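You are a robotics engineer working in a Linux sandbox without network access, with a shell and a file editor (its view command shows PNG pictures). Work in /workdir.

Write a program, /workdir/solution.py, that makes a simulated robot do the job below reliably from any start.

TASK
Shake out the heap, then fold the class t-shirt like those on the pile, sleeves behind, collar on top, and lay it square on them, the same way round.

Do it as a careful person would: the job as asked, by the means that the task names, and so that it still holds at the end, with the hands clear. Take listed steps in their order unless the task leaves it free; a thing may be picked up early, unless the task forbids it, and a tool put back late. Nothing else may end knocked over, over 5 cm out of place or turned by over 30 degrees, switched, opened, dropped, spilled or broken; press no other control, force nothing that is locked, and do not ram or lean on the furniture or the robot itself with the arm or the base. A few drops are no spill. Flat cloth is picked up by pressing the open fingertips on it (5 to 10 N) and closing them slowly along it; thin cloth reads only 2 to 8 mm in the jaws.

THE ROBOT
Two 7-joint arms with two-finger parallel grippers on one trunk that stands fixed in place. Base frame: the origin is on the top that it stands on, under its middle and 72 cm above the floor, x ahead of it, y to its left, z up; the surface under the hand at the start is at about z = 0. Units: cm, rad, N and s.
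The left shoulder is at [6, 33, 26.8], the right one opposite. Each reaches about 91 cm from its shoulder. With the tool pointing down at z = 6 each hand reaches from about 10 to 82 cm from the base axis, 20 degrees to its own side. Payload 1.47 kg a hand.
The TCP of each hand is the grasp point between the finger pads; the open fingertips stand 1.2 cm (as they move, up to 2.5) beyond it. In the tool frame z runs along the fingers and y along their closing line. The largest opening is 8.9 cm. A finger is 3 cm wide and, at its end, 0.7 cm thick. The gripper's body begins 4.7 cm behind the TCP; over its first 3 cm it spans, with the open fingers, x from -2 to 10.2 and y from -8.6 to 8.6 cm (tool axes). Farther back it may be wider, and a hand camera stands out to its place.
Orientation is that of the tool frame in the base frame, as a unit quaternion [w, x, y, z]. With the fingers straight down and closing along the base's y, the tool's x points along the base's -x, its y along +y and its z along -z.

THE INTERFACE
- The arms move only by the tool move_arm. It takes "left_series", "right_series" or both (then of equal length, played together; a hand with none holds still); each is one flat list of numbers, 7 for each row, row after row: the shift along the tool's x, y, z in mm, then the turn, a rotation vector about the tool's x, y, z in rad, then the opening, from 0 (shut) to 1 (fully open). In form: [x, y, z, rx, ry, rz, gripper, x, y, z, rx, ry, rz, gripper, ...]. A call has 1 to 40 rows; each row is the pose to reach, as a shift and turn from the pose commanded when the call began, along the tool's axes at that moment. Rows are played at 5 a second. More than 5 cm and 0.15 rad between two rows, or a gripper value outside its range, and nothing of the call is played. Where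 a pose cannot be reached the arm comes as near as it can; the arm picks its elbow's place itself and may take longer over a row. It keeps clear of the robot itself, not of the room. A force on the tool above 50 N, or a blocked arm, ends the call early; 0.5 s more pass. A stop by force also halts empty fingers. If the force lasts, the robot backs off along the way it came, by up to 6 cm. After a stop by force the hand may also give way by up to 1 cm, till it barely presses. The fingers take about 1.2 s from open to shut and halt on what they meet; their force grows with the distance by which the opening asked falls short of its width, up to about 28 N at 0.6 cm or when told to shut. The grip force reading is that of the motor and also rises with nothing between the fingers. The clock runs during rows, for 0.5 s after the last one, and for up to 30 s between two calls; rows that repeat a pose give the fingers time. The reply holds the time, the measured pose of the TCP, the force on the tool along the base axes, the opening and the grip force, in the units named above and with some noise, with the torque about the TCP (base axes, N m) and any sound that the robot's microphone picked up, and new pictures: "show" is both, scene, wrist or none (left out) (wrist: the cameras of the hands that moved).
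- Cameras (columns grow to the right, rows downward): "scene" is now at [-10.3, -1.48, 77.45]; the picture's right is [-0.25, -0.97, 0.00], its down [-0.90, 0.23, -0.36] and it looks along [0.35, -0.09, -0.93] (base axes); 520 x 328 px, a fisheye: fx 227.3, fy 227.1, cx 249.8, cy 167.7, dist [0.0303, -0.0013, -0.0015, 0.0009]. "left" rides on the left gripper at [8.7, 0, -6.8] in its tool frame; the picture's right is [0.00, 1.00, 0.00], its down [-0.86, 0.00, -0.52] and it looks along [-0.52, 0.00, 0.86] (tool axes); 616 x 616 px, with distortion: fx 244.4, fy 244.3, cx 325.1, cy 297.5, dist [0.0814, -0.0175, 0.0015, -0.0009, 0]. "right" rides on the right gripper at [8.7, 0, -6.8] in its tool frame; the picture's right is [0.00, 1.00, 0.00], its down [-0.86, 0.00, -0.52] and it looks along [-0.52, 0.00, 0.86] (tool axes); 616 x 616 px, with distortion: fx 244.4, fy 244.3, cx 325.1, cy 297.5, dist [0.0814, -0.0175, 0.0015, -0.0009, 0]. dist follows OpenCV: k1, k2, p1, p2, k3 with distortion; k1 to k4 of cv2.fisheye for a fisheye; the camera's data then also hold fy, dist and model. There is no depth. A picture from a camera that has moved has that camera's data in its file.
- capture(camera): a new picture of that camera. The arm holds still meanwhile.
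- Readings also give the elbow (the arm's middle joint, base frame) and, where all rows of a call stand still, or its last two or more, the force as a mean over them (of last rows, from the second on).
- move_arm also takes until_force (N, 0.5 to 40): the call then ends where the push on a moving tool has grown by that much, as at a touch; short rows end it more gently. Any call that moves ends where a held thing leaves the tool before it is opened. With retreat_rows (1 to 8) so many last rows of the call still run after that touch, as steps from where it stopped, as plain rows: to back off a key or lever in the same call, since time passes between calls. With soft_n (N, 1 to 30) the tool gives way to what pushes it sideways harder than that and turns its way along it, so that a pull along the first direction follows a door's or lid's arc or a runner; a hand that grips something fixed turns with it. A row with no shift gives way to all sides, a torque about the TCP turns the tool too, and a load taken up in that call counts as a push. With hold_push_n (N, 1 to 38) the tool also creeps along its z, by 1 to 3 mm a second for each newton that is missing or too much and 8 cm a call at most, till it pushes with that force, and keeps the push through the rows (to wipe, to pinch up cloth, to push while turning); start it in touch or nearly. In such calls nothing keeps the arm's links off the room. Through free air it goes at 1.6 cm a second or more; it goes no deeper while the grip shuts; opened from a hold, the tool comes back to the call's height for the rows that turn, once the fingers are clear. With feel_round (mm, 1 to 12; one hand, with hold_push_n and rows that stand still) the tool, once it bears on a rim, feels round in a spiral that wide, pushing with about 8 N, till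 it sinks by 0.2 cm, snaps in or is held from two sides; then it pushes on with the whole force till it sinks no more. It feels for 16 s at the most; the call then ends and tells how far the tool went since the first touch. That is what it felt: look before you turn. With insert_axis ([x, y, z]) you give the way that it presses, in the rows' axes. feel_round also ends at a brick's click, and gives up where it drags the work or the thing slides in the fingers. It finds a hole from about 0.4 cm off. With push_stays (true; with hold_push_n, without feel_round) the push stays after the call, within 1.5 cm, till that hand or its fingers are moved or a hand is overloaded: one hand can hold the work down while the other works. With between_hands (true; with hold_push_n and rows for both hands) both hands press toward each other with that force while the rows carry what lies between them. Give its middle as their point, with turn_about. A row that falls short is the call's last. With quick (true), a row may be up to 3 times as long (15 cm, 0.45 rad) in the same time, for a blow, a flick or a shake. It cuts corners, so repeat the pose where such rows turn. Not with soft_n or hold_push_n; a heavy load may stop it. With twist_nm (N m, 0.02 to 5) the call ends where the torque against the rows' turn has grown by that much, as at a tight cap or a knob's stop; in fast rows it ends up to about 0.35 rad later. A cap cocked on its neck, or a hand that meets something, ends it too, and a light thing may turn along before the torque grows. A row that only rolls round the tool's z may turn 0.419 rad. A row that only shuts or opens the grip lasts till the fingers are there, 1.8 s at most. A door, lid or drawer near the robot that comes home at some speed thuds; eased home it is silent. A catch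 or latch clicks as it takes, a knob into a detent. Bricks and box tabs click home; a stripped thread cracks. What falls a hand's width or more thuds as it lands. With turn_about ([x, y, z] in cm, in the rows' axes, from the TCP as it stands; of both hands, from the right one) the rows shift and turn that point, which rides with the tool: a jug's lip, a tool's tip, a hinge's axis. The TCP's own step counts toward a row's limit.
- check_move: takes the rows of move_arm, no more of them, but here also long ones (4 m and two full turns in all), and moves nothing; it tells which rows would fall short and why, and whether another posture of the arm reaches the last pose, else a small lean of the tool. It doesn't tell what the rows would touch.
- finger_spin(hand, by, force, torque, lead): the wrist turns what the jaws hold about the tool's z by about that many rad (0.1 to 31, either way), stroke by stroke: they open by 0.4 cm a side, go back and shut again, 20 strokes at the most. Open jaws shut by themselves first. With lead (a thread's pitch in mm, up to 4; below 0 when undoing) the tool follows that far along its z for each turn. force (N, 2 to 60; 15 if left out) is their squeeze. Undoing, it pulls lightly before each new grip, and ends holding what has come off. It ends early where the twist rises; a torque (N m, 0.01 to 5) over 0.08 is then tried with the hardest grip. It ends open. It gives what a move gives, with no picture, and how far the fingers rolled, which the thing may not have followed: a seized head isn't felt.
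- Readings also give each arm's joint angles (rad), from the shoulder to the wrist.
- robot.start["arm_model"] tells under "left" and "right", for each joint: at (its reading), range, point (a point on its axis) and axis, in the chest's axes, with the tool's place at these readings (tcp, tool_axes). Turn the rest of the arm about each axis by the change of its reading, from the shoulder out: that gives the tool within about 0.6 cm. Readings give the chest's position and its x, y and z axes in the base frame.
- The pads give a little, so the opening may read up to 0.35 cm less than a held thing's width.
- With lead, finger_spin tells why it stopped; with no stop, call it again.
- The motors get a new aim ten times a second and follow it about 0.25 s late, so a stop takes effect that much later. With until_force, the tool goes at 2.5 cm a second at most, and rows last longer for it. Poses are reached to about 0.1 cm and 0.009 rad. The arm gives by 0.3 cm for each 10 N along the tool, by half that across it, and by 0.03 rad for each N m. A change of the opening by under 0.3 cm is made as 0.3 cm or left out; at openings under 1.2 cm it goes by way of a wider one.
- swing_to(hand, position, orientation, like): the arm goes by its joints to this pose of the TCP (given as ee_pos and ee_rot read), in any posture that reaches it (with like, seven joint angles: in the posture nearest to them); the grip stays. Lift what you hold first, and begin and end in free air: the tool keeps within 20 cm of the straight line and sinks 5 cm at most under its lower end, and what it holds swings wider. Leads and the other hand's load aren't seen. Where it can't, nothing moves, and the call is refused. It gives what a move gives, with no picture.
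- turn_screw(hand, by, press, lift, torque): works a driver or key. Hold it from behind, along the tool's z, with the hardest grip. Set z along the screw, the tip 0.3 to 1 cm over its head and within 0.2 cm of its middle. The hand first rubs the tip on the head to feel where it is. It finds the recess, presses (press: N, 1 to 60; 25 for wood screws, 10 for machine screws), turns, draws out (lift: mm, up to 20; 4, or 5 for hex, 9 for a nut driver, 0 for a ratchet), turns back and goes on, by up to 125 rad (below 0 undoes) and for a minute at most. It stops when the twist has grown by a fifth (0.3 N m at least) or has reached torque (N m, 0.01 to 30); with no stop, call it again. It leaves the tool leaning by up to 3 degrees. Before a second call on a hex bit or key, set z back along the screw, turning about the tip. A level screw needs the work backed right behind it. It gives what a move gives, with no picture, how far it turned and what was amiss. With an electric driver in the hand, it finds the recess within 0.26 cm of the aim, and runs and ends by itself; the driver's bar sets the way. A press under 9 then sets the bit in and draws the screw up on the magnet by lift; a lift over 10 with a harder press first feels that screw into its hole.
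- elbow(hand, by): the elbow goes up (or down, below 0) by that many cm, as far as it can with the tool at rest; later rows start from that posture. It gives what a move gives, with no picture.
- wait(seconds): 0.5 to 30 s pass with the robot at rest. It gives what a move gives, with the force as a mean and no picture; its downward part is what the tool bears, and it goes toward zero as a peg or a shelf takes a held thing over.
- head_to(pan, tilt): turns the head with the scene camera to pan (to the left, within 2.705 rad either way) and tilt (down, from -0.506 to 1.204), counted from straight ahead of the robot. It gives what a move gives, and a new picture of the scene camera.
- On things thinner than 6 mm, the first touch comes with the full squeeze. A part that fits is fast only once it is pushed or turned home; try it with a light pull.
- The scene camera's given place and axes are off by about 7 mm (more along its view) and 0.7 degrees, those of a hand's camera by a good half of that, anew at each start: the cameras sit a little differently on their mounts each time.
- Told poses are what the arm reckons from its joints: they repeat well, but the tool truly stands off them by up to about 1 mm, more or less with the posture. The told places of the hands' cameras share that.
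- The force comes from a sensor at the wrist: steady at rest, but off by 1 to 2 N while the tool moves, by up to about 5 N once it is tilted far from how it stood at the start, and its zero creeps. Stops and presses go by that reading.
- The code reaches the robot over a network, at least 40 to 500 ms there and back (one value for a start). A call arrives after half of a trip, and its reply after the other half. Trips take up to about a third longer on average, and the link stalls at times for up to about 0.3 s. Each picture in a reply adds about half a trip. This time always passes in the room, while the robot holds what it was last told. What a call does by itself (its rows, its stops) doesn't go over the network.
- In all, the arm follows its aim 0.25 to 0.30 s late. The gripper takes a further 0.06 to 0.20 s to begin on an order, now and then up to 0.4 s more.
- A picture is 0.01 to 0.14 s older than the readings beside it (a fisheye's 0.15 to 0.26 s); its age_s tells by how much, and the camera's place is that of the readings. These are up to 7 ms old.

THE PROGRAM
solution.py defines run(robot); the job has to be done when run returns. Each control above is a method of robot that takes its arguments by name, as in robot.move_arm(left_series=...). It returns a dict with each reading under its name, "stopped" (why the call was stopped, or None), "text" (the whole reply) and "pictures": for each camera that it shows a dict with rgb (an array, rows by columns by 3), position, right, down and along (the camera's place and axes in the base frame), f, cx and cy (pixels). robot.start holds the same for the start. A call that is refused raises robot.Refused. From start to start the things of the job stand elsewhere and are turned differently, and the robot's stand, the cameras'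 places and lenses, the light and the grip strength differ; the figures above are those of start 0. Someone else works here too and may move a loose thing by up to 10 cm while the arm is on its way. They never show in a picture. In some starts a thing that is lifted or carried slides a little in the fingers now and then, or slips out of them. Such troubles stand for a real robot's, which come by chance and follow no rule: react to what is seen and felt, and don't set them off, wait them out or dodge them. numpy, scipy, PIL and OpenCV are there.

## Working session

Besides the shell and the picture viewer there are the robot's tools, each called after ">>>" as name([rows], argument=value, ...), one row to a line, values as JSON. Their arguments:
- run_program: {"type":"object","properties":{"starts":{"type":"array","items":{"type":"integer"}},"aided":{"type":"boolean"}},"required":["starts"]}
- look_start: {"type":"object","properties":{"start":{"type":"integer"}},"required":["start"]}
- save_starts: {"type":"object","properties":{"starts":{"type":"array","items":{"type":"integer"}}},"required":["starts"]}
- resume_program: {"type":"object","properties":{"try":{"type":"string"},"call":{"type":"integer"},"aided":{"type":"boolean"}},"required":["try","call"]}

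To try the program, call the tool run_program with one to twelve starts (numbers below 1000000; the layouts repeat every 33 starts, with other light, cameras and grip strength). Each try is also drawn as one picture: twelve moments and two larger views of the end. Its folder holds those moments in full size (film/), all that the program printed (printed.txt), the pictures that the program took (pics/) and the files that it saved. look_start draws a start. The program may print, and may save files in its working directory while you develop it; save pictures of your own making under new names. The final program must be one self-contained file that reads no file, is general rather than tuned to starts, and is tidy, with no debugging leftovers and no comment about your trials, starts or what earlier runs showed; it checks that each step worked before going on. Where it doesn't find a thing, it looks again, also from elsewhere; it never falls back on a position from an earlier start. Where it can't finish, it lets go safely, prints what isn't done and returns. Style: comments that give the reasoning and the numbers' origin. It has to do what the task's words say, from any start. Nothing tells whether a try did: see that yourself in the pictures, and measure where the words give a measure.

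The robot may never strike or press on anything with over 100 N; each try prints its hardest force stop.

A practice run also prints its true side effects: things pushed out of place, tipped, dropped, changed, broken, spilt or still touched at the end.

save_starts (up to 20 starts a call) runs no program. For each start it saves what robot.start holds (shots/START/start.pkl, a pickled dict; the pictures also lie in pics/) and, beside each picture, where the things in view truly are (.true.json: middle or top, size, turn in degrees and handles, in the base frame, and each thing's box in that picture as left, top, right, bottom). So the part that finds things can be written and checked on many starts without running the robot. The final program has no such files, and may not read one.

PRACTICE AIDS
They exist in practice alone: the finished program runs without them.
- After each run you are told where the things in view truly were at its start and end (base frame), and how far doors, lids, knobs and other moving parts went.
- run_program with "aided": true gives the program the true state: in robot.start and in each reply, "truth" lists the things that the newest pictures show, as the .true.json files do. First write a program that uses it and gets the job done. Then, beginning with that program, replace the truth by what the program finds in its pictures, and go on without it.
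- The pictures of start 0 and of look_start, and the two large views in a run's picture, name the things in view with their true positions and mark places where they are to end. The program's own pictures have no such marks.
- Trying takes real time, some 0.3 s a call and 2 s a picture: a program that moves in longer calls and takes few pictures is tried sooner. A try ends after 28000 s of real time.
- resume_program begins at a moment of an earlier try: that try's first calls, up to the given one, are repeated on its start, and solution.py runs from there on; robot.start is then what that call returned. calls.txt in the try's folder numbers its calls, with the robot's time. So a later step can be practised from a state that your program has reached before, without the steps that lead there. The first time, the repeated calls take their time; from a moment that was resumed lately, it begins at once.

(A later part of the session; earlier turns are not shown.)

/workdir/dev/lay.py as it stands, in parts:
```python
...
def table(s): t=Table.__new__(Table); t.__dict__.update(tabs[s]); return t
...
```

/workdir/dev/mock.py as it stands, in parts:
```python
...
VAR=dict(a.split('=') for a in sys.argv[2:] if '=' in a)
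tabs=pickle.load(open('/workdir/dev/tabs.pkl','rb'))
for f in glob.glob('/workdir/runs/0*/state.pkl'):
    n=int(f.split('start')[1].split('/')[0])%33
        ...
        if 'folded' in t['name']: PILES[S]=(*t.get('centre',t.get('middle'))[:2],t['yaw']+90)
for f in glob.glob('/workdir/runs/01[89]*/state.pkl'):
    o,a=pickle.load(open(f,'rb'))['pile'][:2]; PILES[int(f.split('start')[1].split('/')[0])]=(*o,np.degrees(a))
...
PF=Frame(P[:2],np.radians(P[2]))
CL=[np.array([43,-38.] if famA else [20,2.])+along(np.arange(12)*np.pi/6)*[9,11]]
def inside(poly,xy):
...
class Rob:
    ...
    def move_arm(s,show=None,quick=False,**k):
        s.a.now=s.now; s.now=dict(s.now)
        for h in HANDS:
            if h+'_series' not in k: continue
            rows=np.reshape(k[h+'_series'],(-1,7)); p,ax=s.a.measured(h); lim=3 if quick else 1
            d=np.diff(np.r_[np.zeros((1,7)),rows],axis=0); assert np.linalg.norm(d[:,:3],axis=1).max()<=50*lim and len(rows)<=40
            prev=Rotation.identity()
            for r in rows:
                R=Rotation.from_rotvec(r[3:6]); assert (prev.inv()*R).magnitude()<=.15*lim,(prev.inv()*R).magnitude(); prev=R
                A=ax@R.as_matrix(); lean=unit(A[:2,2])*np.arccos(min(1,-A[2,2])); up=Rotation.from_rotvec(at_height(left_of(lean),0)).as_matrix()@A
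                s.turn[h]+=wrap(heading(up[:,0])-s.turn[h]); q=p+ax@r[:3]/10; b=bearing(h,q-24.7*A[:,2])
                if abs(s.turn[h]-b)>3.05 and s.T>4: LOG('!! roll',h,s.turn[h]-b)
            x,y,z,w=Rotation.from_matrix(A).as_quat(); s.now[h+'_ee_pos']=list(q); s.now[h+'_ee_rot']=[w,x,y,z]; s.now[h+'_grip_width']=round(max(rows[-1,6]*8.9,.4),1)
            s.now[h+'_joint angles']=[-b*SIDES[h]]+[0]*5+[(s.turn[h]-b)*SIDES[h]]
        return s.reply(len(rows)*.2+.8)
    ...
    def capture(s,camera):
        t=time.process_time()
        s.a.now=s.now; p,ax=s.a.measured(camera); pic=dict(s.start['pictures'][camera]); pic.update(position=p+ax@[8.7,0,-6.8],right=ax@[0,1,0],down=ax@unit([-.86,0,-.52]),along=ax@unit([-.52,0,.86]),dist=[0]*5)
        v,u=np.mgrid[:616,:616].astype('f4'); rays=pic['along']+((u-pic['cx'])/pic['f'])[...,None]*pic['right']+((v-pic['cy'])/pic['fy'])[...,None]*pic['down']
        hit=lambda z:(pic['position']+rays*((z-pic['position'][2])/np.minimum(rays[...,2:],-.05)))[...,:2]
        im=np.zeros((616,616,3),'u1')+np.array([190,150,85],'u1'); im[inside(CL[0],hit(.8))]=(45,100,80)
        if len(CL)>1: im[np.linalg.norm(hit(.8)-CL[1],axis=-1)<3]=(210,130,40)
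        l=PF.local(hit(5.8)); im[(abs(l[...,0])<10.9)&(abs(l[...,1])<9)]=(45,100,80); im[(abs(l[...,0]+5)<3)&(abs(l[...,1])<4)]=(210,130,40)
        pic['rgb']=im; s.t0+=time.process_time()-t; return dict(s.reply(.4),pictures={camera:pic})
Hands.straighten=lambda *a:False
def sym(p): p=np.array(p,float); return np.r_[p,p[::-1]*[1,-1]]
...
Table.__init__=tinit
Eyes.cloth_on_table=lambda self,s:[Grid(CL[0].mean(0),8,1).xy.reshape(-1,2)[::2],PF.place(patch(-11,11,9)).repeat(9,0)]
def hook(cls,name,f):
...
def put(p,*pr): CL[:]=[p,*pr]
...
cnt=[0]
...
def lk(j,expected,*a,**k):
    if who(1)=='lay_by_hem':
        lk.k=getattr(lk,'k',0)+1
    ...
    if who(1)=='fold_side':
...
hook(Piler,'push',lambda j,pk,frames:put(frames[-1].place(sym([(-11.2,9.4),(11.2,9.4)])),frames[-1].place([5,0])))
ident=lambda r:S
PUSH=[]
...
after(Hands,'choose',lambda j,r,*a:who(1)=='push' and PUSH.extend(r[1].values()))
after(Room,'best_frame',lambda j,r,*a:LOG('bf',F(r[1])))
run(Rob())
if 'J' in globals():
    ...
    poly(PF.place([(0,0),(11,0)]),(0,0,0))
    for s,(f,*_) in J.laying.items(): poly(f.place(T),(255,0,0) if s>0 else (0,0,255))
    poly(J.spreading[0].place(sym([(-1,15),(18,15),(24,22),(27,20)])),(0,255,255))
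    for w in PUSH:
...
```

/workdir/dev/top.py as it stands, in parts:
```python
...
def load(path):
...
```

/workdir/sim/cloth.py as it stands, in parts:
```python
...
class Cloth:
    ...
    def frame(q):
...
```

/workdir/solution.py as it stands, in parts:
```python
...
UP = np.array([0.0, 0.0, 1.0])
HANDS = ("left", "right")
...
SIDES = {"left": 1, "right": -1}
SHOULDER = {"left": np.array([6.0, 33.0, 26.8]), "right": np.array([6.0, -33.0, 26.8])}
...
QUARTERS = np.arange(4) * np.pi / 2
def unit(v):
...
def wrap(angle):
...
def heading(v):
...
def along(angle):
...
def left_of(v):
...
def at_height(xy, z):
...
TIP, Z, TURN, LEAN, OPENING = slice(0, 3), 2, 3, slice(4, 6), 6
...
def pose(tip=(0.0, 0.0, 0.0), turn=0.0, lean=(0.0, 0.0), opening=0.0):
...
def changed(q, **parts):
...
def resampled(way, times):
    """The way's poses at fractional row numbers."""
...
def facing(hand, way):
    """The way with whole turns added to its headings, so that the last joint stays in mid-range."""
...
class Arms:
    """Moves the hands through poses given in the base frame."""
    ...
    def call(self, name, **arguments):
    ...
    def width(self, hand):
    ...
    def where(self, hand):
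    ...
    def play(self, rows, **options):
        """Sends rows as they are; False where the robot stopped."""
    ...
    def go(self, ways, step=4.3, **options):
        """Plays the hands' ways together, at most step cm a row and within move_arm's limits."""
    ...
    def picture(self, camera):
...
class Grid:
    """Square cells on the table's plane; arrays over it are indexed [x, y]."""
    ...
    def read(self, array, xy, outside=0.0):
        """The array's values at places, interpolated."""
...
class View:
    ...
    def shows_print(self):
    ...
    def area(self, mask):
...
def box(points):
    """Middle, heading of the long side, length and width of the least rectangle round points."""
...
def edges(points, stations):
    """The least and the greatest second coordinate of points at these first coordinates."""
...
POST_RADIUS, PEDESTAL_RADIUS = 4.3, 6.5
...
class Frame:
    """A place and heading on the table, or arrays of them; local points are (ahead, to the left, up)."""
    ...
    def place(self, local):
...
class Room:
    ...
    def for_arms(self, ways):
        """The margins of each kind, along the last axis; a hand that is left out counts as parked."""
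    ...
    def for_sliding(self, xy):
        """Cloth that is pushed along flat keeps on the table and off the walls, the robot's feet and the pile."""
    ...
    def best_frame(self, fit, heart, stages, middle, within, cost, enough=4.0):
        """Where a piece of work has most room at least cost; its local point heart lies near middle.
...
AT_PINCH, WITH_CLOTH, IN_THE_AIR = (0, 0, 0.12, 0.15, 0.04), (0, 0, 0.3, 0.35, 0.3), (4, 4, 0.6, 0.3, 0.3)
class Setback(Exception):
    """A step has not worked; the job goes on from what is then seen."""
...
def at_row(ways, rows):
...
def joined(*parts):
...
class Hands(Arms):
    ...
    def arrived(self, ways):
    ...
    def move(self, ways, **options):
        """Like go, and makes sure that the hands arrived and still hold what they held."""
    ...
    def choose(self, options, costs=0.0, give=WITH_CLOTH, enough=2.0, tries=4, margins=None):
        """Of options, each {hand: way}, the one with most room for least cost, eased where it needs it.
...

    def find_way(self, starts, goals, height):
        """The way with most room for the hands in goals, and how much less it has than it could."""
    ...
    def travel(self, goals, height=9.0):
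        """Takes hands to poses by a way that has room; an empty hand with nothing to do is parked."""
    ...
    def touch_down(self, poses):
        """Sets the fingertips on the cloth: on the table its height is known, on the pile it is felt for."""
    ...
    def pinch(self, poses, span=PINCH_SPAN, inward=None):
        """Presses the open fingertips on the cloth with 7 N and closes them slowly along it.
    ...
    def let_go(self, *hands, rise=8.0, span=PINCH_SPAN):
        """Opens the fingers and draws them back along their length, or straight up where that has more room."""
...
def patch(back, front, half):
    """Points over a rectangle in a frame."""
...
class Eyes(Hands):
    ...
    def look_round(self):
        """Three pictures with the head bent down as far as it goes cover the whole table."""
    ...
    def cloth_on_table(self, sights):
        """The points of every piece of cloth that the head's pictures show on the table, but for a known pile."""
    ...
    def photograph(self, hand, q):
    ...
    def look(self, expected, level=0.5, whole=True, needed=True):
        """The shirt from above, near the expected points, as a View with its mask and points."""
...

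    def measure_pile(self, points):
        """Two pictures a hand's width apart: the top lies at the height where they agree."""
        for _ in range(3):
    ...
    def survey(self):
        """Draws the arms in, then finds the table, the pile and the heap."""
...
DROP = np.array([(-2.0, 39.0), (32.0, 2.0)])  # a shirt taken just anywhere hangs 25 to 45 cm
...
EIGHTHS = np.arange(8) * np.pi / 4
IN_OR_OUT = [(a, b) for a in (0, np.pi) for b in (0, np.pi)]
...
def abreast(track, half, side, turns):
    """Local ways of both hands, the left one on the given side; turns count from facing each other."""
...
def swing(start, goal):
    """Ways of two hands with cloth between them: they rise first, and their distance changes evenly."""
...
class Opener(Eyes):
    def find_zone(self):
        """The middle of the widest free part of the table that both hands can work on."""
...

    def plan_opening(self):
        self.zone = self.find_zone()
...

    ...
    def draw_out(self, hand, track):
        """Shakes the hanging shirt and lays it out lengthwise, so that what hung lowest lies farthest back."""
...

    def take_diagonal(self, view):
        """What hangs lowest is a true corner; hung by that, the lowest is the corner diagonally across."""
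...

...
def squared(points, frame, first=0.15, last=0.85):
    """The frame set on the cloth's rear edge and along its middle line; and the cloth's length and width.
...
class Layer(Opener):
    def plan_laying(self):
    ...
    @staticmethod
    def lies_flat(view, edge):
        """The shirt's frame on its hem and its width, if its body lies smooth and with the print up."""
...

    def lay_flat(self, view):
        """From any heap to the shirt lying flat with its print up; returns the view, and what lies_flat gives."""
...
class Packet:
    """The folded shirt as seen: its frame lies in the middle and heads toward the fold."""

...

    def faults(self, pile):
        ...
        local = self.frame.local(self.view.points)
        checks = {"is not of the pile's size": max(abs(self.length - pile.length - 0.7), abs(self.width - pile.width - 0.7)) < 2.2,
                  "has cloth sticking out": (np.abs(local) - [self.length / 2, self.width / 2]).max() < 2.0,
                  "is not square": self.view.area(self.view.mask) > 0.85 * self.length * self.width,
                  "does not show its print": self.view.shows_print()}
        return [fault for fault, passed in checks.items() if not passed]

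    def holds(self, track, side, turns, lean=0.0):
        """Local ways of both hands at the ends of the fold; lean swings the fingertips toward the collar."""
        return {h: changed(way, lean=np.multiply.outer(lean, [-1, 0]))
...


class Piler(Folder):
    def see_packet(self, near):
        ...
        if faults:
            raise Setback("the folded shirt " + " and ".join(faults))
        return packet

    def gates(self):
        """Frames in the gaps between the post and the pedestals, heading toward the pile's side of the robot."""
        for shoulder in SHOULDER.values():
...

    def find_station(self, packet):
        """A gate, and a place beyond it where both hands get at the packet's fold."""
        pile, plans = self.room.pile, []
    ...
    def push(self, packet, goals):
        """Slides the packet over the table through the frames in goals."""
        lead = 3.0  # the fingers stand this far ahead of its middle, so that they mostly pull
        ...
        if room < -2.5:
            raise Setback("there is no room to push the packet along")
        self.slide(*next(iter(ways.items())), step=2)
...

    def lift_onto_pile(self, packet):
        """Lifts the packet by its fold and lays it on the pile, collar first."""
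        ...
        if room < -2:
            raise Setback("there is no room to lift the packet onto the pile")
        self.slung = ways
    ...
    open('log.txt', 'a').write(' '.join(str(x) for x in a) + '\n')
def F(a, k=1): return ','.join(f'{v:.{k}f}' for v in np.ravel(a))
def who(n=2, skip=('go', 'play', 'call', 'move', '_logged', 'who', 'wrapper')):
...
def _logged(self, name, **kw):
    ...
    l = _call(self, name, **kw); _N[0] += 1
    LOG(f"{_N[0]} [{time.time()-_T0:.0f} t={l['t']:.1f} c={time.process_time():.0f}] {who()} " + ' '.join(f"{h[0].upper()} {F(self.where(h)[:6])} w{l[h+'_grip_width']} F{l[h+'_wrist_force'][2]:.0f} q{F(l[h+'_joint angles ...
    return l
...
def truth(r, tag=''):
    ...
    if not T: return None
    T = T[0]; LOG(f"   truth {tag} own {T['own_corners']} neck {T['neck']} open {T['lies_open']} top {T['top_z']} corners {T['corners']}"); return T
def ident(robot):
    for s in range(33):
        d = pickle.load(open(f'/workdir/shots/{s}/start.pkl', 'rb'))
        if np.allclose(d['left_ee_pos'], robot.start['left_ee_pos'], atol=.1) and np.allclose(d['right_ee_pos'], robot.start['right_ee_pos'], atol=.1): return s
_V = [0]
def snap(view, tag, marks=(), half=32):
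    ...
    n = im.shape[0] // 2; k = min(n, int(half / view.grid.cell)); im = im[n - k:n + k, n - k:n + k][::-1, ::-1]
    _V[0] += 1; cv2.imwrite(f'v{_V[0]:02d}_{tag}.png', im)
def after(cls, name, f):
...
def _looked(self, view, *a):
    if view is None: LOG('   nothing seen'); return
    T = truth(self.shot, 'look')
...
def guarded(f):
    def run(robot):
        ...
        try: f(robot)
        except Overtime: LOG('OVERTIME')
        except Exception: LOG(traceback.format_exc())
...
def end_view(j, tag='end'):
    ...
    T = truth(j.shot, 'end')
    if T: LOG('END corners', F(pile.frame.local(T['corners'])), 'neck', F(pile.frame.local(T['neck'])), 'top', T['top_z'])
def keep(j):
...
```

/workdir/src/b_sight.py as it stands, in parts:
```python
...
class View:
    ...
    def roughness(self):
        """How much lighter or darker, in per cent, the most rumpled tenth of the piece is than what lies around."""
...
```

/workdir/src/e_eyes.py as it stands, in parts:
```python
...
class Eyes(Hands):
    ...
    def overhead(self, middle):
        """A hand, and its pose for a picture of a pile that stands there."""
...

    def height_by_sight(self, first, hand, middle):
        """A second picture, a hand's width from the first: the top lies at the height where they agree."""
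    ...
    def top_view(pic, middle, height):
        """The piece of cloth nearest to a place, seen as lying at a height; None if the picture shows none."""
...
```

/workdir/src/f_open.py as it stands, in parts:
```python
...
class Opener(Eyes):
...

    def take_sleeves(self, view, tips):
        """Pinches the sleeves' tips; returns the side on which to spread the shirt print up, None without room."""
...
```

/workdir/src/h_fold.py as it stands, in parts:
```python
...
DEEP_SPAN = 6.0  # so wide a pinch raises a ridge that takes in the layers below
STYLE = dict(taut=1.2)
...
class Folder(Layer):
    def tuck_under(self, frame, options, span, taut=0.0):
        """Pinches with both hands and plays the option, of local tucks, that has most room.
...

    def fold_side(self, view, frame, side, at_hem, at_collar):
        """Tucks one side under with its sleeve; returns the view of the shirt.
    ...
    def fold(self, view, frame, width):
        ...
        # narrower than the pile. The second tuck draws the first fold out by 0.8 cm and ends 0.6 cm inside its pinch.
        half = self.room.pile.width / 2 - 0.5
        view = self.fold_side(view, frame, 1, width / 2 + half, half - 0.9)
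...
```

```bash
cd /workdir; sed -i 's|half = self.room.pile.width / 2 - 0.5|half = self.room.pile.width / 2 - 0.4|' src/h_fold.py; cat > src/i_pile.py <<'E'


# ---------------------------------------------------------------- onto the pile

# The mast stands between the place for folding and the pile, and cloth held in two hands cannot pass it;
# held in one, the packet would fall apart. So it is pushed past the mast, lying flat, and lifted from there.
ON_PACKET = 0.6  # the height of its layers under the fingers
FOLD_INSET = 2.5  # the pinch lies this far inside the fold, with the outer finger just beyond it
MAST_X = -5.0  # where the mast stands at the height of the wrists
ROUNDING = 1.5  # the pile's top is seen this much shorter and narrower than its rounded sides stand


class Packet:
    """The folded shirt as seen: its frame lies in the middle and heads toward the fold."""

    def __init__(self, view, near):
        frame, _, self.width = squared(view.points, near)
        back = frame.local(view.points)[:, 0].min()  # the tips of the collar
        front = np.nanmedian(edges(frame.local(view.points)[:, ::-1], np.linspace(-0.35, 0.35, 7) * self.width)[1])
        self.frame, self.length, self.view = Frame(frame.place([(back + front) / 2, 0]), frame.angle), front - back, view
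        self.cloth = patch(-self.length / 2, self.length / 2, self.width / 2)

    def faults(self, pile, slack=0.0):
        """What keeps it from passing as neatly folded, by the task's measures and slack cm more."""
        off = np.subtract([self.length, self.width], [pile.length + ROUNDING, pile.width + ROUNDING])
        beyond = np.abs(self.frame.local(self.view.points)) - [self.length / 2, self.width / 2]
        checks = {"is not of the pile's size": np.abs(off).max() < 2.5 + slack,
                  "has cloth sticking out": beyond.max() < 2.0 + slack,
                  "is not square": self.view.area(self.view.mask) > 0.85 * (self.length - slack) * (self.width - slack),
                  "is rumpled": self.view.roughness() < 11 + slack,
                  "does not show its print": self.view.shows_print()}
        return [fault for fault, passed in checks.items() if not passed]

    def holds(self, track, side, turns, lean=0.0):
        """Local ways of both hands at the ends of the fold; lean swings the fingertips toward the collar."""
        local = self.frame.local(self.view.points)
        right, left = np.mean(edges(local, self.length / 2 - FOLD_INSET - np.array([0, 1, 2])), 1)
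        half = np.fmin(np.fmax((left - right) / 2, self.width / 2 - 1.5), self.width / 2) - 2.2
        return {h: changed(way, lean=np.multiply.outer(lean, [-1, 0])) for h, way in abreast(track, half, side, turns).items()}


class Piler(Folder):
    def object_to(self, faults):
        if faults:
            raise Setback("the folded shirt " + " and ".join(faults))

    def see_packet(self, near, slack=1.0):
        packet = Packet(self.look(near.place(patch(-11, 11, 10)), level=1.5), near)
        self.object_to(packet.faults(self.room.pile, slack))
        return packet

    def gates(self):
        """Frames in the gaps between the post and the pedestals, heading toward the pile's side of the robot."""
        for shoulder in SHOULDER.values():
            pedestal = shoulder[:2]
            middle = unit(pedestal) * (np.linalg.norm(pedestal) + POST_RADIUS - PEDESTAL_RADIUS) / 2
            yield Frame(middle, heading(left_of(pedestal) * np.sign(left_of(pedestal)[0] * self.room.pile.frame.origin[0])))

    def find_station(self, packet):
        """A gate, and a place beyond it where both hands get at the packet's fold."""
        pile, plans = self.room.pile, []
        beyond, front = np.sign(pile.frame.origin[0] - MAST_X), packet.length / 2 - FOLD_INSET
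        options = [packet.holds([(front, ON_PACKET)], side, (np.pi, np.pi)) for side in (1, -1)]
        for gate in self.gates():
            def fit(frames):
                way = [Frame(gate.origin + share * (frames.origin - gate.origin),
                             gate.angle + share ** 2 * wrap(frames.angle - gate.angle)) for share in (0.4, 0.7, 1)]
                firm = self.room.table.inside(frames.place([(front, b) for b in (-7, 7)])).min(-1) - 3
                return np.min([self.room.for_sliding(step.place(packet.cloth)).min(-1) for step in way] + [firm], 0)

            def cost(frames):
                corners = frames.place([(front, b) for b in (-packet.width / 2, packet.width / 2)])
                wrong_side = np.maximum(3 - beyond * (corners[..., 0] - MAST_X), 0).max(-1)
                return (wrong_side + 0.7 * np.abs(wrap(frames.angle + np.pi - pile.frame.angle))
                        + 0.5 * np.abs(wrap(frames.angle - gate.angle)) + 0.04 * np.linalg.norm(frames.origin - gate.origin, axis=-1))

            station, margin = self.room.best_frame(fit, (0, 0), [options], gate.place([12, 0]), 16, cost, enough=2.5)
            plans.append((margin - cost(station), gate, station))
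        return max(plans, key=lambda plan: plan[0])[1:]

    def slide(self, hand, way, force=4.0):
        """Presses the open fingertips lightly on the packet, which makes it follow them as a whole."""
        self.touch_down({hand: way[0]})
        self.play({hand: [self.where(hand)] * 4}, hold_push_n=force)
        for first in range(1, len(way), 4):
            part = {hand: way[first:first + 4] + pose((self.where(hand) - way[0])[Z] * UP)}
            if not self.go(part, step=2, hold_push_n=force):
                break
            # Close by its own base the arm has to lay its elbow over, which it does in plain rows only.
            if not self.arrived(part, 1.0):
                nearest = np.argmin(np.linalg.norm((part[hand] - self.where(hand))[:, :2], axis=1))
                self.go({hand: changed(part[hand], tip=at_height(part[hand], self.where(hand)[Z]))[nearest:]}, step=2)
        self.let_go(hand, span=way[0, OPENING])

    def push(self, packet, goals):
        """Slides the packet over the table through the frames in goals."""
        lead = 3.0  # the fingers stand this far ahead of its middle, so that they mostly pull

        def margins(ways):
            (way,) = ways.values()
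            turned = np.pi * (np.cos(way[..., :1, TURN] - packet.frame.angle) < 0)
            cloth = self.room.for_sliding(Frame(way[..., :2], way[..., TURN] + turned).place(packet.cloth - [lead, 0]))
            return np.concatenate([self.room.for_arms(ways, folded=9.5), cloth], -1)

        frames = [packet.frame] + goals
        keys = pose([at_height(frame.origin, ON_PACKET) for frame in frames], np.unwrap([frame.angle for frame in frames]), opening=7)
        way = resampled(keys, np.linspace(0, len(keys) - 1, 13))
        way[:, :2] += lead * along(way[:, TURN])
        give = np.outer([0] + [1] * 11 + [0], (2, 0, 0.2, 0, 0)) + (0, 0, 0, 0.15, 0.02)
        options = [{h: facing(h, way + pose(turn=turn))} for h in HANDS for turn in (0, np.pi)]
        _, ways, room = self.choose(options, give=give, enough=1.5, margins=margins)
        if room < -2.5:
            raise Setback("there is no room to push the packet along")
        self.slide(*next(iter(ways.items())))

    def tow(self, packet):
        """Brings the packet through the gap between the post and a pedestal, till the hands have room to lift it.

        Returns it as then seen, and the ways for lifting it.
        """
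        gate, station = self.find_station(packet)
        for arrivals in (0, 0, 0, 1, 1, 2):
            off = np.linalg.norm(packet.frame.origin - station.origin) + 10 * abs(wrap(packet.frame.angle - station.angle))
            if off < 8:
                ways, room = self.lifting_ways(packet)
                if room > (-2 if off < 3 else -arrivals):
                    return packet, ways
            ahead, aside = gate.local(packet.frame.origin)
            if ahead > -6 or gate.local(station.origin)[0] < -17:
                goals = [station]
            elif abs(aside) < 6 and abs(wrap(packet.frame.angle - gate.angle)) < 0.35:
                goals = [Frame(gate.place([-6, 0]), gate.angle), station]
            else:
                # The mouth of the gate, or as near to it as the table allows.
                mouths = Frame(gate.place([(-17, b) for b in range(-5, 6)]), np.full(11, gate.angle))
                rooms = np.minimum(self.room.for_sliding(mouths.place(packet.cloth)).min(-1), 3)
                goals = [mouths[np.argmax(rooms - 0.1 * np.abs(np.arange(-5, 6)))]]
            self.push(packet, goals)
            packet = self.see_packet(goals[-1])
        raise Setback("there is no room to lift the packet onto the pile")

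    def lifting_ways(self, packet):
        """The ways that lift the packet by its fold and lay it on the pile, collar first; and their room."""
        pile, start = self.room.pile, packet.frame
        target = Frame(pile.frame.origin, start.angle + wrap(pile.frame.angle + np.pi - start.angle))
        front, hang = packet.length / 2 - FOLD_INSET, packet.length - FOLD_INSET - 0.5
        shares = np.linspace(0, 1, 7)
        lay = np.c_[front - (hang + 0.5) * (1 - shares), pile.height + 1.3 + (hang - 1) * (1 - shares)]
        lay = np.vstack([lay[0] + [0, 2.5], lay])
        options, costs = [], []
        for side, turns in ((side, turns) for side in (1, -1) for turns in IN_OR_OUT):
            lift = start.ways(packet.holds([(front, z) for z in (ON_PACKET, 4, 12, 21)], side, turns))
            # Near the mast the wrists have to stay back while the fingertips reach the collar's end.
            for lean, bulge in ((lean, bulge) for lean in (0, 0.5, 1.0) for bulge in (0, 8)):
                end = target.ways(packet.holds(lay, side, turns, lean + (0.35 - lean) * np.r_[0, shares] ** 2))
                for h in HANDS:
                    end[h] = changed(end[h], turn=lift[h][0, TURN] + target.angle - start.angle)
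                carry = swing(at_row(lift, -1), at_row(end, 0))
                away = pose(np.outer(bulge * np.sin(np.linspace(0, np.pi, 5)), [np.sign(pile.frame.origin[0] - MAST_X), 0, 0]))
                ways = joined(lift, {h: way + away for h, way in carry.items()}, at_row(end, slice(1, None)))
                options.append({h: facing(h, way) for h, way in ways.items()})
                costs.append(0.5 * lean + 0.03 * bulge + 1.5 * np.count_nonzero(np.equal(turns, 0)))
        give = np.array([AT_PINCH] + [(0, 0, 0.2, 0.3, 0.5)] * 13 + [(0, 0, 0.12, 0.2, 0.3)] * 2)
        return self.choose(options, costs, give, enough=1.5, tries=8)[1:]

    def lift_onto_pile(self, ways):
        self.pinch(at_row(ways, 0), DEEP_SPAN, lifted=at_row(ways, 1))
        for part, step in ((slice(2, 4), 3), (slice(4, 9), 3), (slice(9, None), 2)):
            self.move(at_row(ways, part), step=step)
        self.let_go(*HANDS, span=DEEP_SPAN)

    def see_on_pile(self, packet):
        """How far the packet lies off the pile's middle, and what else is amiss.

        Its outline merges with the pile's, so its print tells where it lies.
        """
        pile = self.room.pile
        view = self.top_view(self.photograph(*self.overhead(pile.frame.origin)), pile.frame.origin, pile.height + 1.2)
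        if not view or not view.shows_print():
            return np.zeros(2), ["does not show its print"]
        off = pile.frame.local(view.picture).mean(0) + packet.frame.local(packet.view.picture).mean(0)
        local = pile.frame.local(view.points)
        beyond = np.r_[local.max(0), -local.min(0)] - np.tile([pile.length + ROUNDING, pile.width + ROUNDING], 2) / 2
        checks = {"does not lie square on the pile": beyond.max() < 2.5 and np.abs(off).max() < 2.5,
                  "is not of the pile's size": (beyond[:2] + beyond[2:]).max() < 3,
                  "is rumpled": view.roughness() < 12 and len(view.picture) > 0.7 * len(packet.view.picture)}
        return off, [fault for fault, passed in checks.items() if not passed]

    def square_up(self, packet):
        """Nudges the packet to the pile's middle; returns what is still amiss."""
        pile = self.room.pile
        off, faults = self.see_on_pile(packet)
        for _ in range(2):
            if not 1.5 < np.linalg.norm(off) < 6:
                break
            # It follows the fingers for about 70 % of their way; they stand ahead of its middle, so as to pull.
            stroke = pile.frame.place([at_height(off * (1 - share / 0.7) - 3 * unit(off), pile.height + 1) for share in (0, 1)])
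            options = [{h: facing(h, pose(stroke, turn, opening=7))} for h in HANDS for turn in pile.frame.angle + QUARTERS]
            _, ways, room = self.choose(options, give=AT_PINCH)
            if room < -1:
                break
            self.slide(*next(iter(ways.items())), force=3)
            off, faults = self.see_on_pile(packet)
        return faults
E
cat > src/j_job.py <<'E'


# ---------------------------------------------------------------- the job

LAST_START = 1000.0  # s; no new attempt begins later, and one takes some 500 s


class Job(Piler):
    def has_time(self):
        return self.now["t"] < LAST_START

    def object_to(self, faults):
        """With no time left to fold it anew, a packet with faults still goes onto the pile."""
        if self.has_time():
            super().object_to(faults)

    def find_shirt(self, sights):
        """The view of the shirt on the table: by the head's pictures, by new ones, or by a hand's over the zone."""
        for turn in (0.0, 0.4, -0.4):
            if not sights:
                self.travel({})
            pieces = self.cloth_on_table(sights or self.look_round(turn))
            view = pieces and self.look(max(pieces, key=len)[::5], level=2.0, needed=False)
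            if view:
                return view
            sights = None
        return self.look(self.zone + patch(-20, 20, 20), level=2.0)

    def put_down(self):
        """What a hand still holds up is laid out in the zone, so that it does not fall on anything."""
        try:
            high = sorted((h for h in self.holding if self.where(h)[Z] > 8), key=self.width)
            self.let_go(*(self.holding - set(high[-1:])), rise=4)
            if high:
                self.draw_out(high[-1], DROP)
        except (Setback, self.robot.Refused) as trouble:
            print("The shirt is let go where it is:", trouble)
        self.let_go(*self.holding)

    def take_off_pile(self):
        pile = self.room.pile
        spot = pile.frame.place([[0, 0, pile.height + 1]])
        ways = self.choose([{h: facing(h, pose(spot, turn))} for h in HANDS for turn in EIGHTHS], give=AT_PINCH)[1]
        self.pinch(at_row(ways, 0))
        self.draw_out(*ways, DROP)
        self.let_go(*ways)

    def work(self):
        """Returns what is amiss at the end; after a setback it goes on from what is then seen."""
        sights = self.survey()
        self.zone = self.find_zone()
        self.plan_laying()
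        self.plan_opening([-side for side in self.laying])
        on_pile, near, amiss = False, None, None
        while amiss is None or self.has_time():
            try:
                if amiss:
                    self.put_down()
                if on_pile:
                    self.take_off_pile()
                    on_pile = False
                if not near:
                    near = self.fold(*self.lay_flat(self.find_shirt(sights)))
                seen, near = near, None
                packet = self.see_packet(seen, slack=0.0)
                # The pile may have been moved meanwhile.
                self.room.pile = self.measure_pile(self.room.pile.frame.origin, self.room.pile.height) or self.room.pile
                packet, ways = self.tow(packet)
                near = packet.frame  # if the fingers get no hold, the packet still lies there
                self.lift_onto_pile(ways)
                on_pile, near = True, None
                self.object_to(faults := self.square_up(packet))
                return faults and "the folded shirt " + " and ".join(faults)
            except (Setback, self.robot.Refused) as trouble:
                sights, amiss = None, str(trouble)
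                print(f"At {self.now['t']:.0f} s: {amiss}.")
        return amiss

    def stand_clear(self):
        if self.holding:
            self.put_down()
        if self.room:
            self.travel({})


def run(robot):
    job = Job(robot)
    for step in (job.work, job.stand_clear):
        try:
            amiss = step()
        except (Setback, robot.Refused) as trouble:
            amiss = trouble
        if amiss:
            print(f"Not done: {amiss}.")
E
cat > dev/dbg.py <<'E'


# ---- development only
import time, pickle, sys, os
_T0 = time.time(); _N = [0]; LIMIT = [1e9]
class Overtime(BaseException): pass
def LOG(*a):
    open('log.txt', 'a').write(' '.join(str(x) for x in a) + '\n')
def print(*a): LOG('SAYS', *a)
def F(a, k=1): return ','.join(f'{v:.{k}f}' for v in np.ravel(a))
def who(n=2, skip=('go', 'play', 'call', 'move', '_logged', 'who', 'wrapper', 'lk')):
    fr = sys._getframe(1); names = []
    while fr and len(names) < n:
        if fr.f_code.co_name not in skip and fr.f_code.co_name[0] not in '_<': names.append(fr.f_code.co_name)
        fr = fr.f_back
    return '<'.join(names)
_call = Arms.call
def _logged(self, name, **kw):
    if time.time() - _T0 > LIMIT[0]: raise Overtime()
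    l = _call(self, name, **kw); _N[0] += 1
    LOG(f"{_N[0]} [{time.time()-_T0:.0f} t={l['t']:.1f} c={time.process_time():.0f}] {who()} " + ' '.join(f"{h[0].upper()} {F(self.where(h)[:6])} w{l[h+'_grip_width']} F{l[h+'_wrist_force'][2]:.0f} q{F(l[h+'_joint angles'])}" for h in HANDS), (l.get('stopped') or '')[:150], ' '.join(x[:200] for x in l['text'].split('\n') if 'short' in x))
    return l
Arms.call = _logged
def truth(r, tag=''):
    T = [t for t in r.get('truth', []) if 'teal' in t['name']]
    if not T: return None
    T = T[0]; LOG(f"   truth {tag} own {T['own_corners']} neck {T['neck']} open {T['lies_open']} top {T['top_z']} corners {T['corners']}"); return T
def ident(robot):
    for s in range(33):
        d = pickle.load(open(f'/workdir/shots/{s}/start.pkl', 'rb'))
        if np.allclose(d['left_ee_pos'], robot.start['left_ee_pos'], atol=.1) and np.allclose(d['right_ee_pos'], robot.start['right_ee_pos'], atol=.1): return s
_V = [0]
def snap(view, tag, marks=(), half=32):
    c = view.colours; g = np.exp(c[..., 2]); im = np.clip(np.stack([g * np.exp(c[..., 1]), g, g * np.exp(c[..., 0])], -1) * 1.15, 0, 255).astype('u1')
    im[~view.seen] = 40
    if view.mask is not None:
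        im[view.mask & ~ndimage.binary_erosion(view.mask)] = (255, 255, 0)
        if view.area(view.mask) < 600 and max(box(view.points)[2:]) < 30: half = 20
    im = np.ascontiguousarray(im)
    for m in marks:
        i = (np.asarray(m)[:2] - view.grid.corner) / view.grid.cell; cv2.circle(im, (int(i[1]), int(i[0])), 1, (0, 0, 255), -1)
    n = im.shape[0] // 2; k = min(n, int(half / view.grid.cell)); im = im[n - k:n + k, n - k:n + k][::-1, ::-1]
    _V[0] += 1; cv2.imwrite(f'v{_V[0]:02d}_{tag}.png', im)
    pickle.dump((view.grid.corner, np.packbits(view.mask), view.mask.shape, view.picture.astype('f2')), open(f'v{_V[0]:02d}.pkl', 'wb'))
def after(cls, name, f):
    o = getattr(cls, name)
    def wrapper(self, *a, **k):
        r = o(self, *a, **k); f(self, r, *a); return r
    setattr(cls, name, wrapper)
def _looked(self, view, *a):
    if view is None: LOG('   nothing seen'); return
    T = truth(self.shot, 'look')
    snap(view, f'{_N[0]}' + who(1)[:9], T['own_corners'] + [T['neck']] if T else ())
after(Eyes, 'look', _looked)
def _picture(self, camera):
    self.shot = self.robot.capture(camera=camera); _N[0] += 1; return self.shot['pictures'][camera]
Arms.picture = _picture
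def _chosen(self, r, *a):
    lean = max(np.linalg.norm(w[0, LEAN]) for w in r[1].values())
    if who(1) not in ('let_go', 'height_by_sight', 'take_sleeves') and who(2) != 'spreading_ways<take_sleeves' and (r[2] < .5 or who(1) in ('lifting_ways',)): LOG('   room', who(1), ''.join(h[0] for h in r[1]), r[0], round(float(r[2]), 1), 'lean0', F(lean, 2))
after(Hands, 'choose', _chosen)
after(Hands, 'find_way', lambda self, r, *a: r[1] > 1.2 and LOG('   lack', ''.join(h[0] for h in r[0]), F(r[1])))
def _flat(self, r, view, laid):
    f, l, w = squared(view.points, Frame(laid.origin, laid.angle + np.pi), .08, .5); a, b = edges(f.local(view.points), np.linspace(.05, .85, 9) * l)
    LOG('   FLAT' if r else '   notflat', f't={self.now["t"]:.0f}', F([l, w]), 'print', len(view.picture) // 16, F(f.local(view.picture).mean(0) - [l, 0]) if len(view.picture) else '', F(b, 0), F(-a, 0), 'rough', F(view.roughness(), 0))
after(Layer, 'lies_flat', _flat)
def _faults(self, r, pile, *a):
    loc = self.frame.local(self.view.points); v = self.view
    LOG('   packet', F(self.frame.origin, 0), F(np.degrees(wrap(self.frame.angle)), 0), 'LW', F([self.length, self.width]), 'w', F(np.diff(edges(loc, [9, 4.5, 0, -4, -7]), axis=0)), 'out', F((np.abs(loc) - [self.length / 2, self.width / 2]).max(0)),
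        'fill', F(v.area(v.mask) / self.length / self.width, 2), 'pr', F(self.frame.local(v.picture).mean(0)) if len(v.picture) else '', 'rough', F(v.roughness(), 0), *r)
after(Packet, 'faults', _faults)
def _tv(pic, middle, height, o=Eyes.top_view):
    v = o(pic, middle, height); _tv.last = v; return v
Eyes.top_view = staticmethod(_tv)
def _onpile(self, r, packet):
    p, v = self.room.pile, _tv.last; loc = p.frame.local(v.points); T = truth(self.shot, 'end')
    snap(v, f'{_N[0]}pile', [*p.frame.place([(a * 11.45, b * 9.45) for a in (-1, 0, 1) for b in (-1, 0, 1)])], 20)
    LOG('   ONPILE', f't={self.now["t"]:.0f}', 'off', F(r[0]), 'ext', F(loc.max(0)), F(-loc.min(0)), 'w', F(np.diff(edges(loc, [-9, -4.5, 0, 4, 7]), axis=0)), 'rough', F(v.roughness(), 0), *r[1])
    if T: LOG('   END corners', F(p.frame.local(T['corners'])), 'own', F(p.frame.local(T['own_corners'])), 'neck', F(p.frame.local(T['neck'])), 'top', T['top_z'])
after(Piler, 'see_on_pile', _onpile)
after(Folder, 'fold_side', lambda self, r, v, f, s, *a: LOG('   side', F(np.diff(edges(f.local(r.points), [3, 11, 19, 27, 35]), axis=0)), 'rough', F(r.roughness(), 0)))
after(Piler, 'find_station', lambda self, r, *a: LOG('   station', F(r[1].origin), F(np.degrees(wrap(r[1].angle)), 0)))
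after(Hands, 'pinch', lambda self, r, *a: who(1) in ('tuck_under', 'lift_onto_pile') and LOG('   held', F([self.width(h) for h in HANDS if h in self.holding], 2)))
after(Eyes, 'measure_pile', lambda self, p, *a: LOG('pile', *((F(p.frame.origin), F(np.degrees(p.frame.angle)), F([p.length, p.width, p.height])) if p else ())))
after(Layer, 'take_sleeves', lambda self, r, v, *a: LOG('   sleeves', r, 'print', len(v.picture) // 16))
after(Opener, 'take_diagonal', lambda self, r, *a: LOG('   diag'))
after(Layer, 'lay_by_hem', lambda self, r, *a: LOG('   hem', [s for s, f in self.laying.items() if f is r], F(a[1])))
def keep(j):
    pickle.dump(dict(table=vars(j.room.table), pile=(j.room.pile.frame.origin, j.room.pile.frame.angle, j.room.pile.length, j.room.pile.width, j.room.pile.height), zone=j.zone), open('state.pkl', 'wb'))
def _planned(j, *a):
    LOG('final', *[f'{n}{s}: {F(f.origin, 0)} {F(np.degrees(wrap(f.angle)), 0)}' for n, d in (('L', j.laying), ('S', j.spreading)) for s, f in d.items()]); keep(j)
    j.call('head_to', pan=0 if j.zone[0] > 0 else -2.7, tilt=1.2)
after(Opener, 'plan_opening', _planned)
_usable = usable
def usable(plans):
    LOG('bf', *[f'{s}: {F(p[0])}' for s, p in plans.items()]); return _usable(plans)
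def guarded(f):
    def run(robot):
        import traceback
        try: f(robot)
        except Overtime: LOG('OVERTIME')
        except Exception: LOG(traceback.format_exc())
    return run
_run = run
E
cat > dev/e15.py <<'E'

def _lenient(self, faults):
    if faults: LOG('   FAULT', faults)
    if self.packet_size > 29 or 'does not show its print' in faults: Piler.object_to(self, faults)
Job.object_to = _lenient
after(Packet, 'faults', lambda p, r, *a: setattr(Job, 'packet_size', max(p.length, p.width)))
after(Piler, 'see_on_pile', lambda *a: setattr(Job, 'packet_size', 0))
after(Layer, 'lies_flat', lambda j, r, *a: r and LIMIT.__setitem__(0, 4800))

@guarded
def run(robot):
    sid = ident(robot); STYLE['taut'] = 1.2 * ((sid or 0) % 2); LOG('layout', sid, 'taut', STYLE['taut']); LIMIT[0] = 3400
    _run(robot)
E
python3 - <<'P'
f='/workdir/dev/mock.py'; s=open(f).read()
i=s.index("cnt=[0]"); j=s.index("ident=lambda")
s=s[:i]+'''cnt=[0]; FACE=['face' not in VAR]
def ld(j,ways,frame):
    if who(2).endswith('<spread'):
        cnt[0]+=1; put(frame.place(sym([(0,15),(21,15),(25,22),(29,20)]) if cnt[0]>1 else np.array([(1,8),(22,22),(27,20),(27,-20),(22,-22)])))
        if cnt[0]==1 and 'pr' in VAR: CL.append(frame.place([18,0]))
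    else:
        lk.k=getattr(lk,'k',0)+1; put(frame.place(T),*[frame.place([15,0])]*('face' not in VAR or lk.k>1)); lk.f=frame; lk.n=0
T=sym([(-1,5),(3,15),(7,23),(15,20),(15,15.3),(40,15.3)])
def lk(j,expected,*a,**k):
    if who(1)=='fold_side':
        lk.n+=1; put(lk.f.place(np.clip(T,[-9,-8.4],[99,99 if lk.n==1 else 8.4])),lk.f.place([15,0]))
    if who(2)=='see_packet<work': put(lk.f.place(sym([(2,9.8),(24.5,8.5)])),lk.f.place([18,0]))
hook(Opener,'lay_down',ld)
hook(Eyes,'look',lk)
hook(Piler,'push',lambda j,pk,frames:put(frames[-1].place(sym([(-11.2,9.8),(11.2,8.5)])),frames[-1].place([5,0])))
def t3(j,ways): j.slung=ways; put(np.array([(90,90),(91,90),(90,91.)]))
hook(Piler,'lift_onto_pile',t3)
Job.has_time=lambda j:j.now['t']<100
_hbt=Eyes.height_by_touch
Eyes.height_by_touch=lambda j,p:(_hbt(j,p),5.8)[1]
'''+s[j:]
s=s.replace("after(Room,'best_frame',lambda j,r,*a:LOG('bf',F(r[1])))\n","")
s=s.replace("for s,(f,*_) in J.laying.items()","for s,f in J.laying.items()")
s=s.replace("    poly(J.spreading[0].place(sym([(-1,15),(18,15),(24,22),(27,20)])),(0,255,255))","    for s,f in J.spreading.items(): poly(f.place(sym([(0,15),(21,15),(25,22),(29,20)])),(0,255,255) if s>0 else (255,255,0))")
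s=s.replace("Eyes.cloth_on_table=lambda self,s:[Grid(CL[0].mean(0),8,1).xy.reshape(-1,2)[::2],PF.place(patch(-11,11,9)).repeat(9,0)]","Eyes.cloth_on_table=lambda self,s:[Grid(CL[0].mean(0),8,1).xy.reshape(-1,2)[::2]]+[PF.place(patch(-11,11,9)).repeat(9,0)]*(not self.room.pile)")
s=s.replace("Hands.straighten=lambda *a:False","Hands.straighten=lambda *a:None")
s=s.replace("s.now[h+'_joint angles']=[-b*SIDES[h]]","s.now[h+'_joint angles']=[-b*SIDES[h]]")
s=s.replace("glob.glob('/workdir/runs/01[89]*/state.pkl')","glob.glob('/workdir/runs/01[89]*/state.pkl')")
open(f,'w').write(s)
P
cat > dev/mocks.sh <<'E'
cd /workdir; export OMP_NUM_THREADS=1 OPENBLAS_NUM_THREADS=1; echo "$@" | tr ' ' '\n' | xargs -P2 -I{} sh -c "python3 dev/mock.py {} $MV"
for s in "$@"; do echo "== $s $(grep -v '^[0-9]' /tmp/mock$s/log.txt | grep -v '^pile\|   packet\|^None\|Traceback\|held\|flat\|FLAT\|   side\|^layout\|diag\|ONPILE\|\^\^' | tr -s ' ' | tr '\n' ';' | sed 's/room //g; s/lean0 //g; s/tuck_under/t/g; s/lifting_ways/T3/g; s/ print [0-9]*//g; s/\] [0-9.]*;/];/g' | cut -c1-${W:-620}) $(grep '^[0-9]' /tmp/mock$s/log.txt | tail -1 | cut -d' ' -f1,3,4)"; done
python3 - "$@" <<'P'
import sys,cv2,numpy as np,os
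ims=[cv2.imread(f'/tmp/mock{s}/plan.png') for s in sys.argv[1:] if os.path.exists(f'/tmp/mock{s}/plan.png')]; N=min(5,len(ims)); ims+=[ims[0]*0]*(-len(ims)%N)
cv2.imwrite('v/a.jpg',np.vstack([np.hstack(ims[i:i+N]) for i in range(0,len(ims),N)]))
P
E
cat src/*.py dev/dbg.py dev/e15.py > solution.py; time W=1500 MV="face=1" sh dev/mocks.sh 4 0
```

```text
== 4 bf 1: -0.4 -1: -2.5;bf 1: 1.7 -1: 1.6;final L1: 19,-24 48 L-1: 54,7 -150 S1: 22,-13 51 S-1: 41,-16 138; sleeves -1; hem [1]; sleeves None; hem [1]; station -6.4,12.2 -177; push l 1 -0.5 0.00; T3 lr 44 -1.2 0.12; 186 t=421.1 c=24]
== 0 bf 1: -1.7 -1: -8.0;bf 1: -4.3 -1: -3.3;final L1: -50,11 -9 S-1: -25,-6 105; spreading_ways lr 5 -1.5 0.27; sleeves -1; spreading_ways lr 4 -1.5 0.17; hem [1]; sleeves None; spreading_ways lr 5 -1.5 0.27; lack lr 1.2; hem [1]; station 14.6,13.3 3; T3 lr 22 1.1 0.03; 174 t=384.7 c=26]
real	0m27.340s
user	0m48.928s
sys	0m1.674s
```

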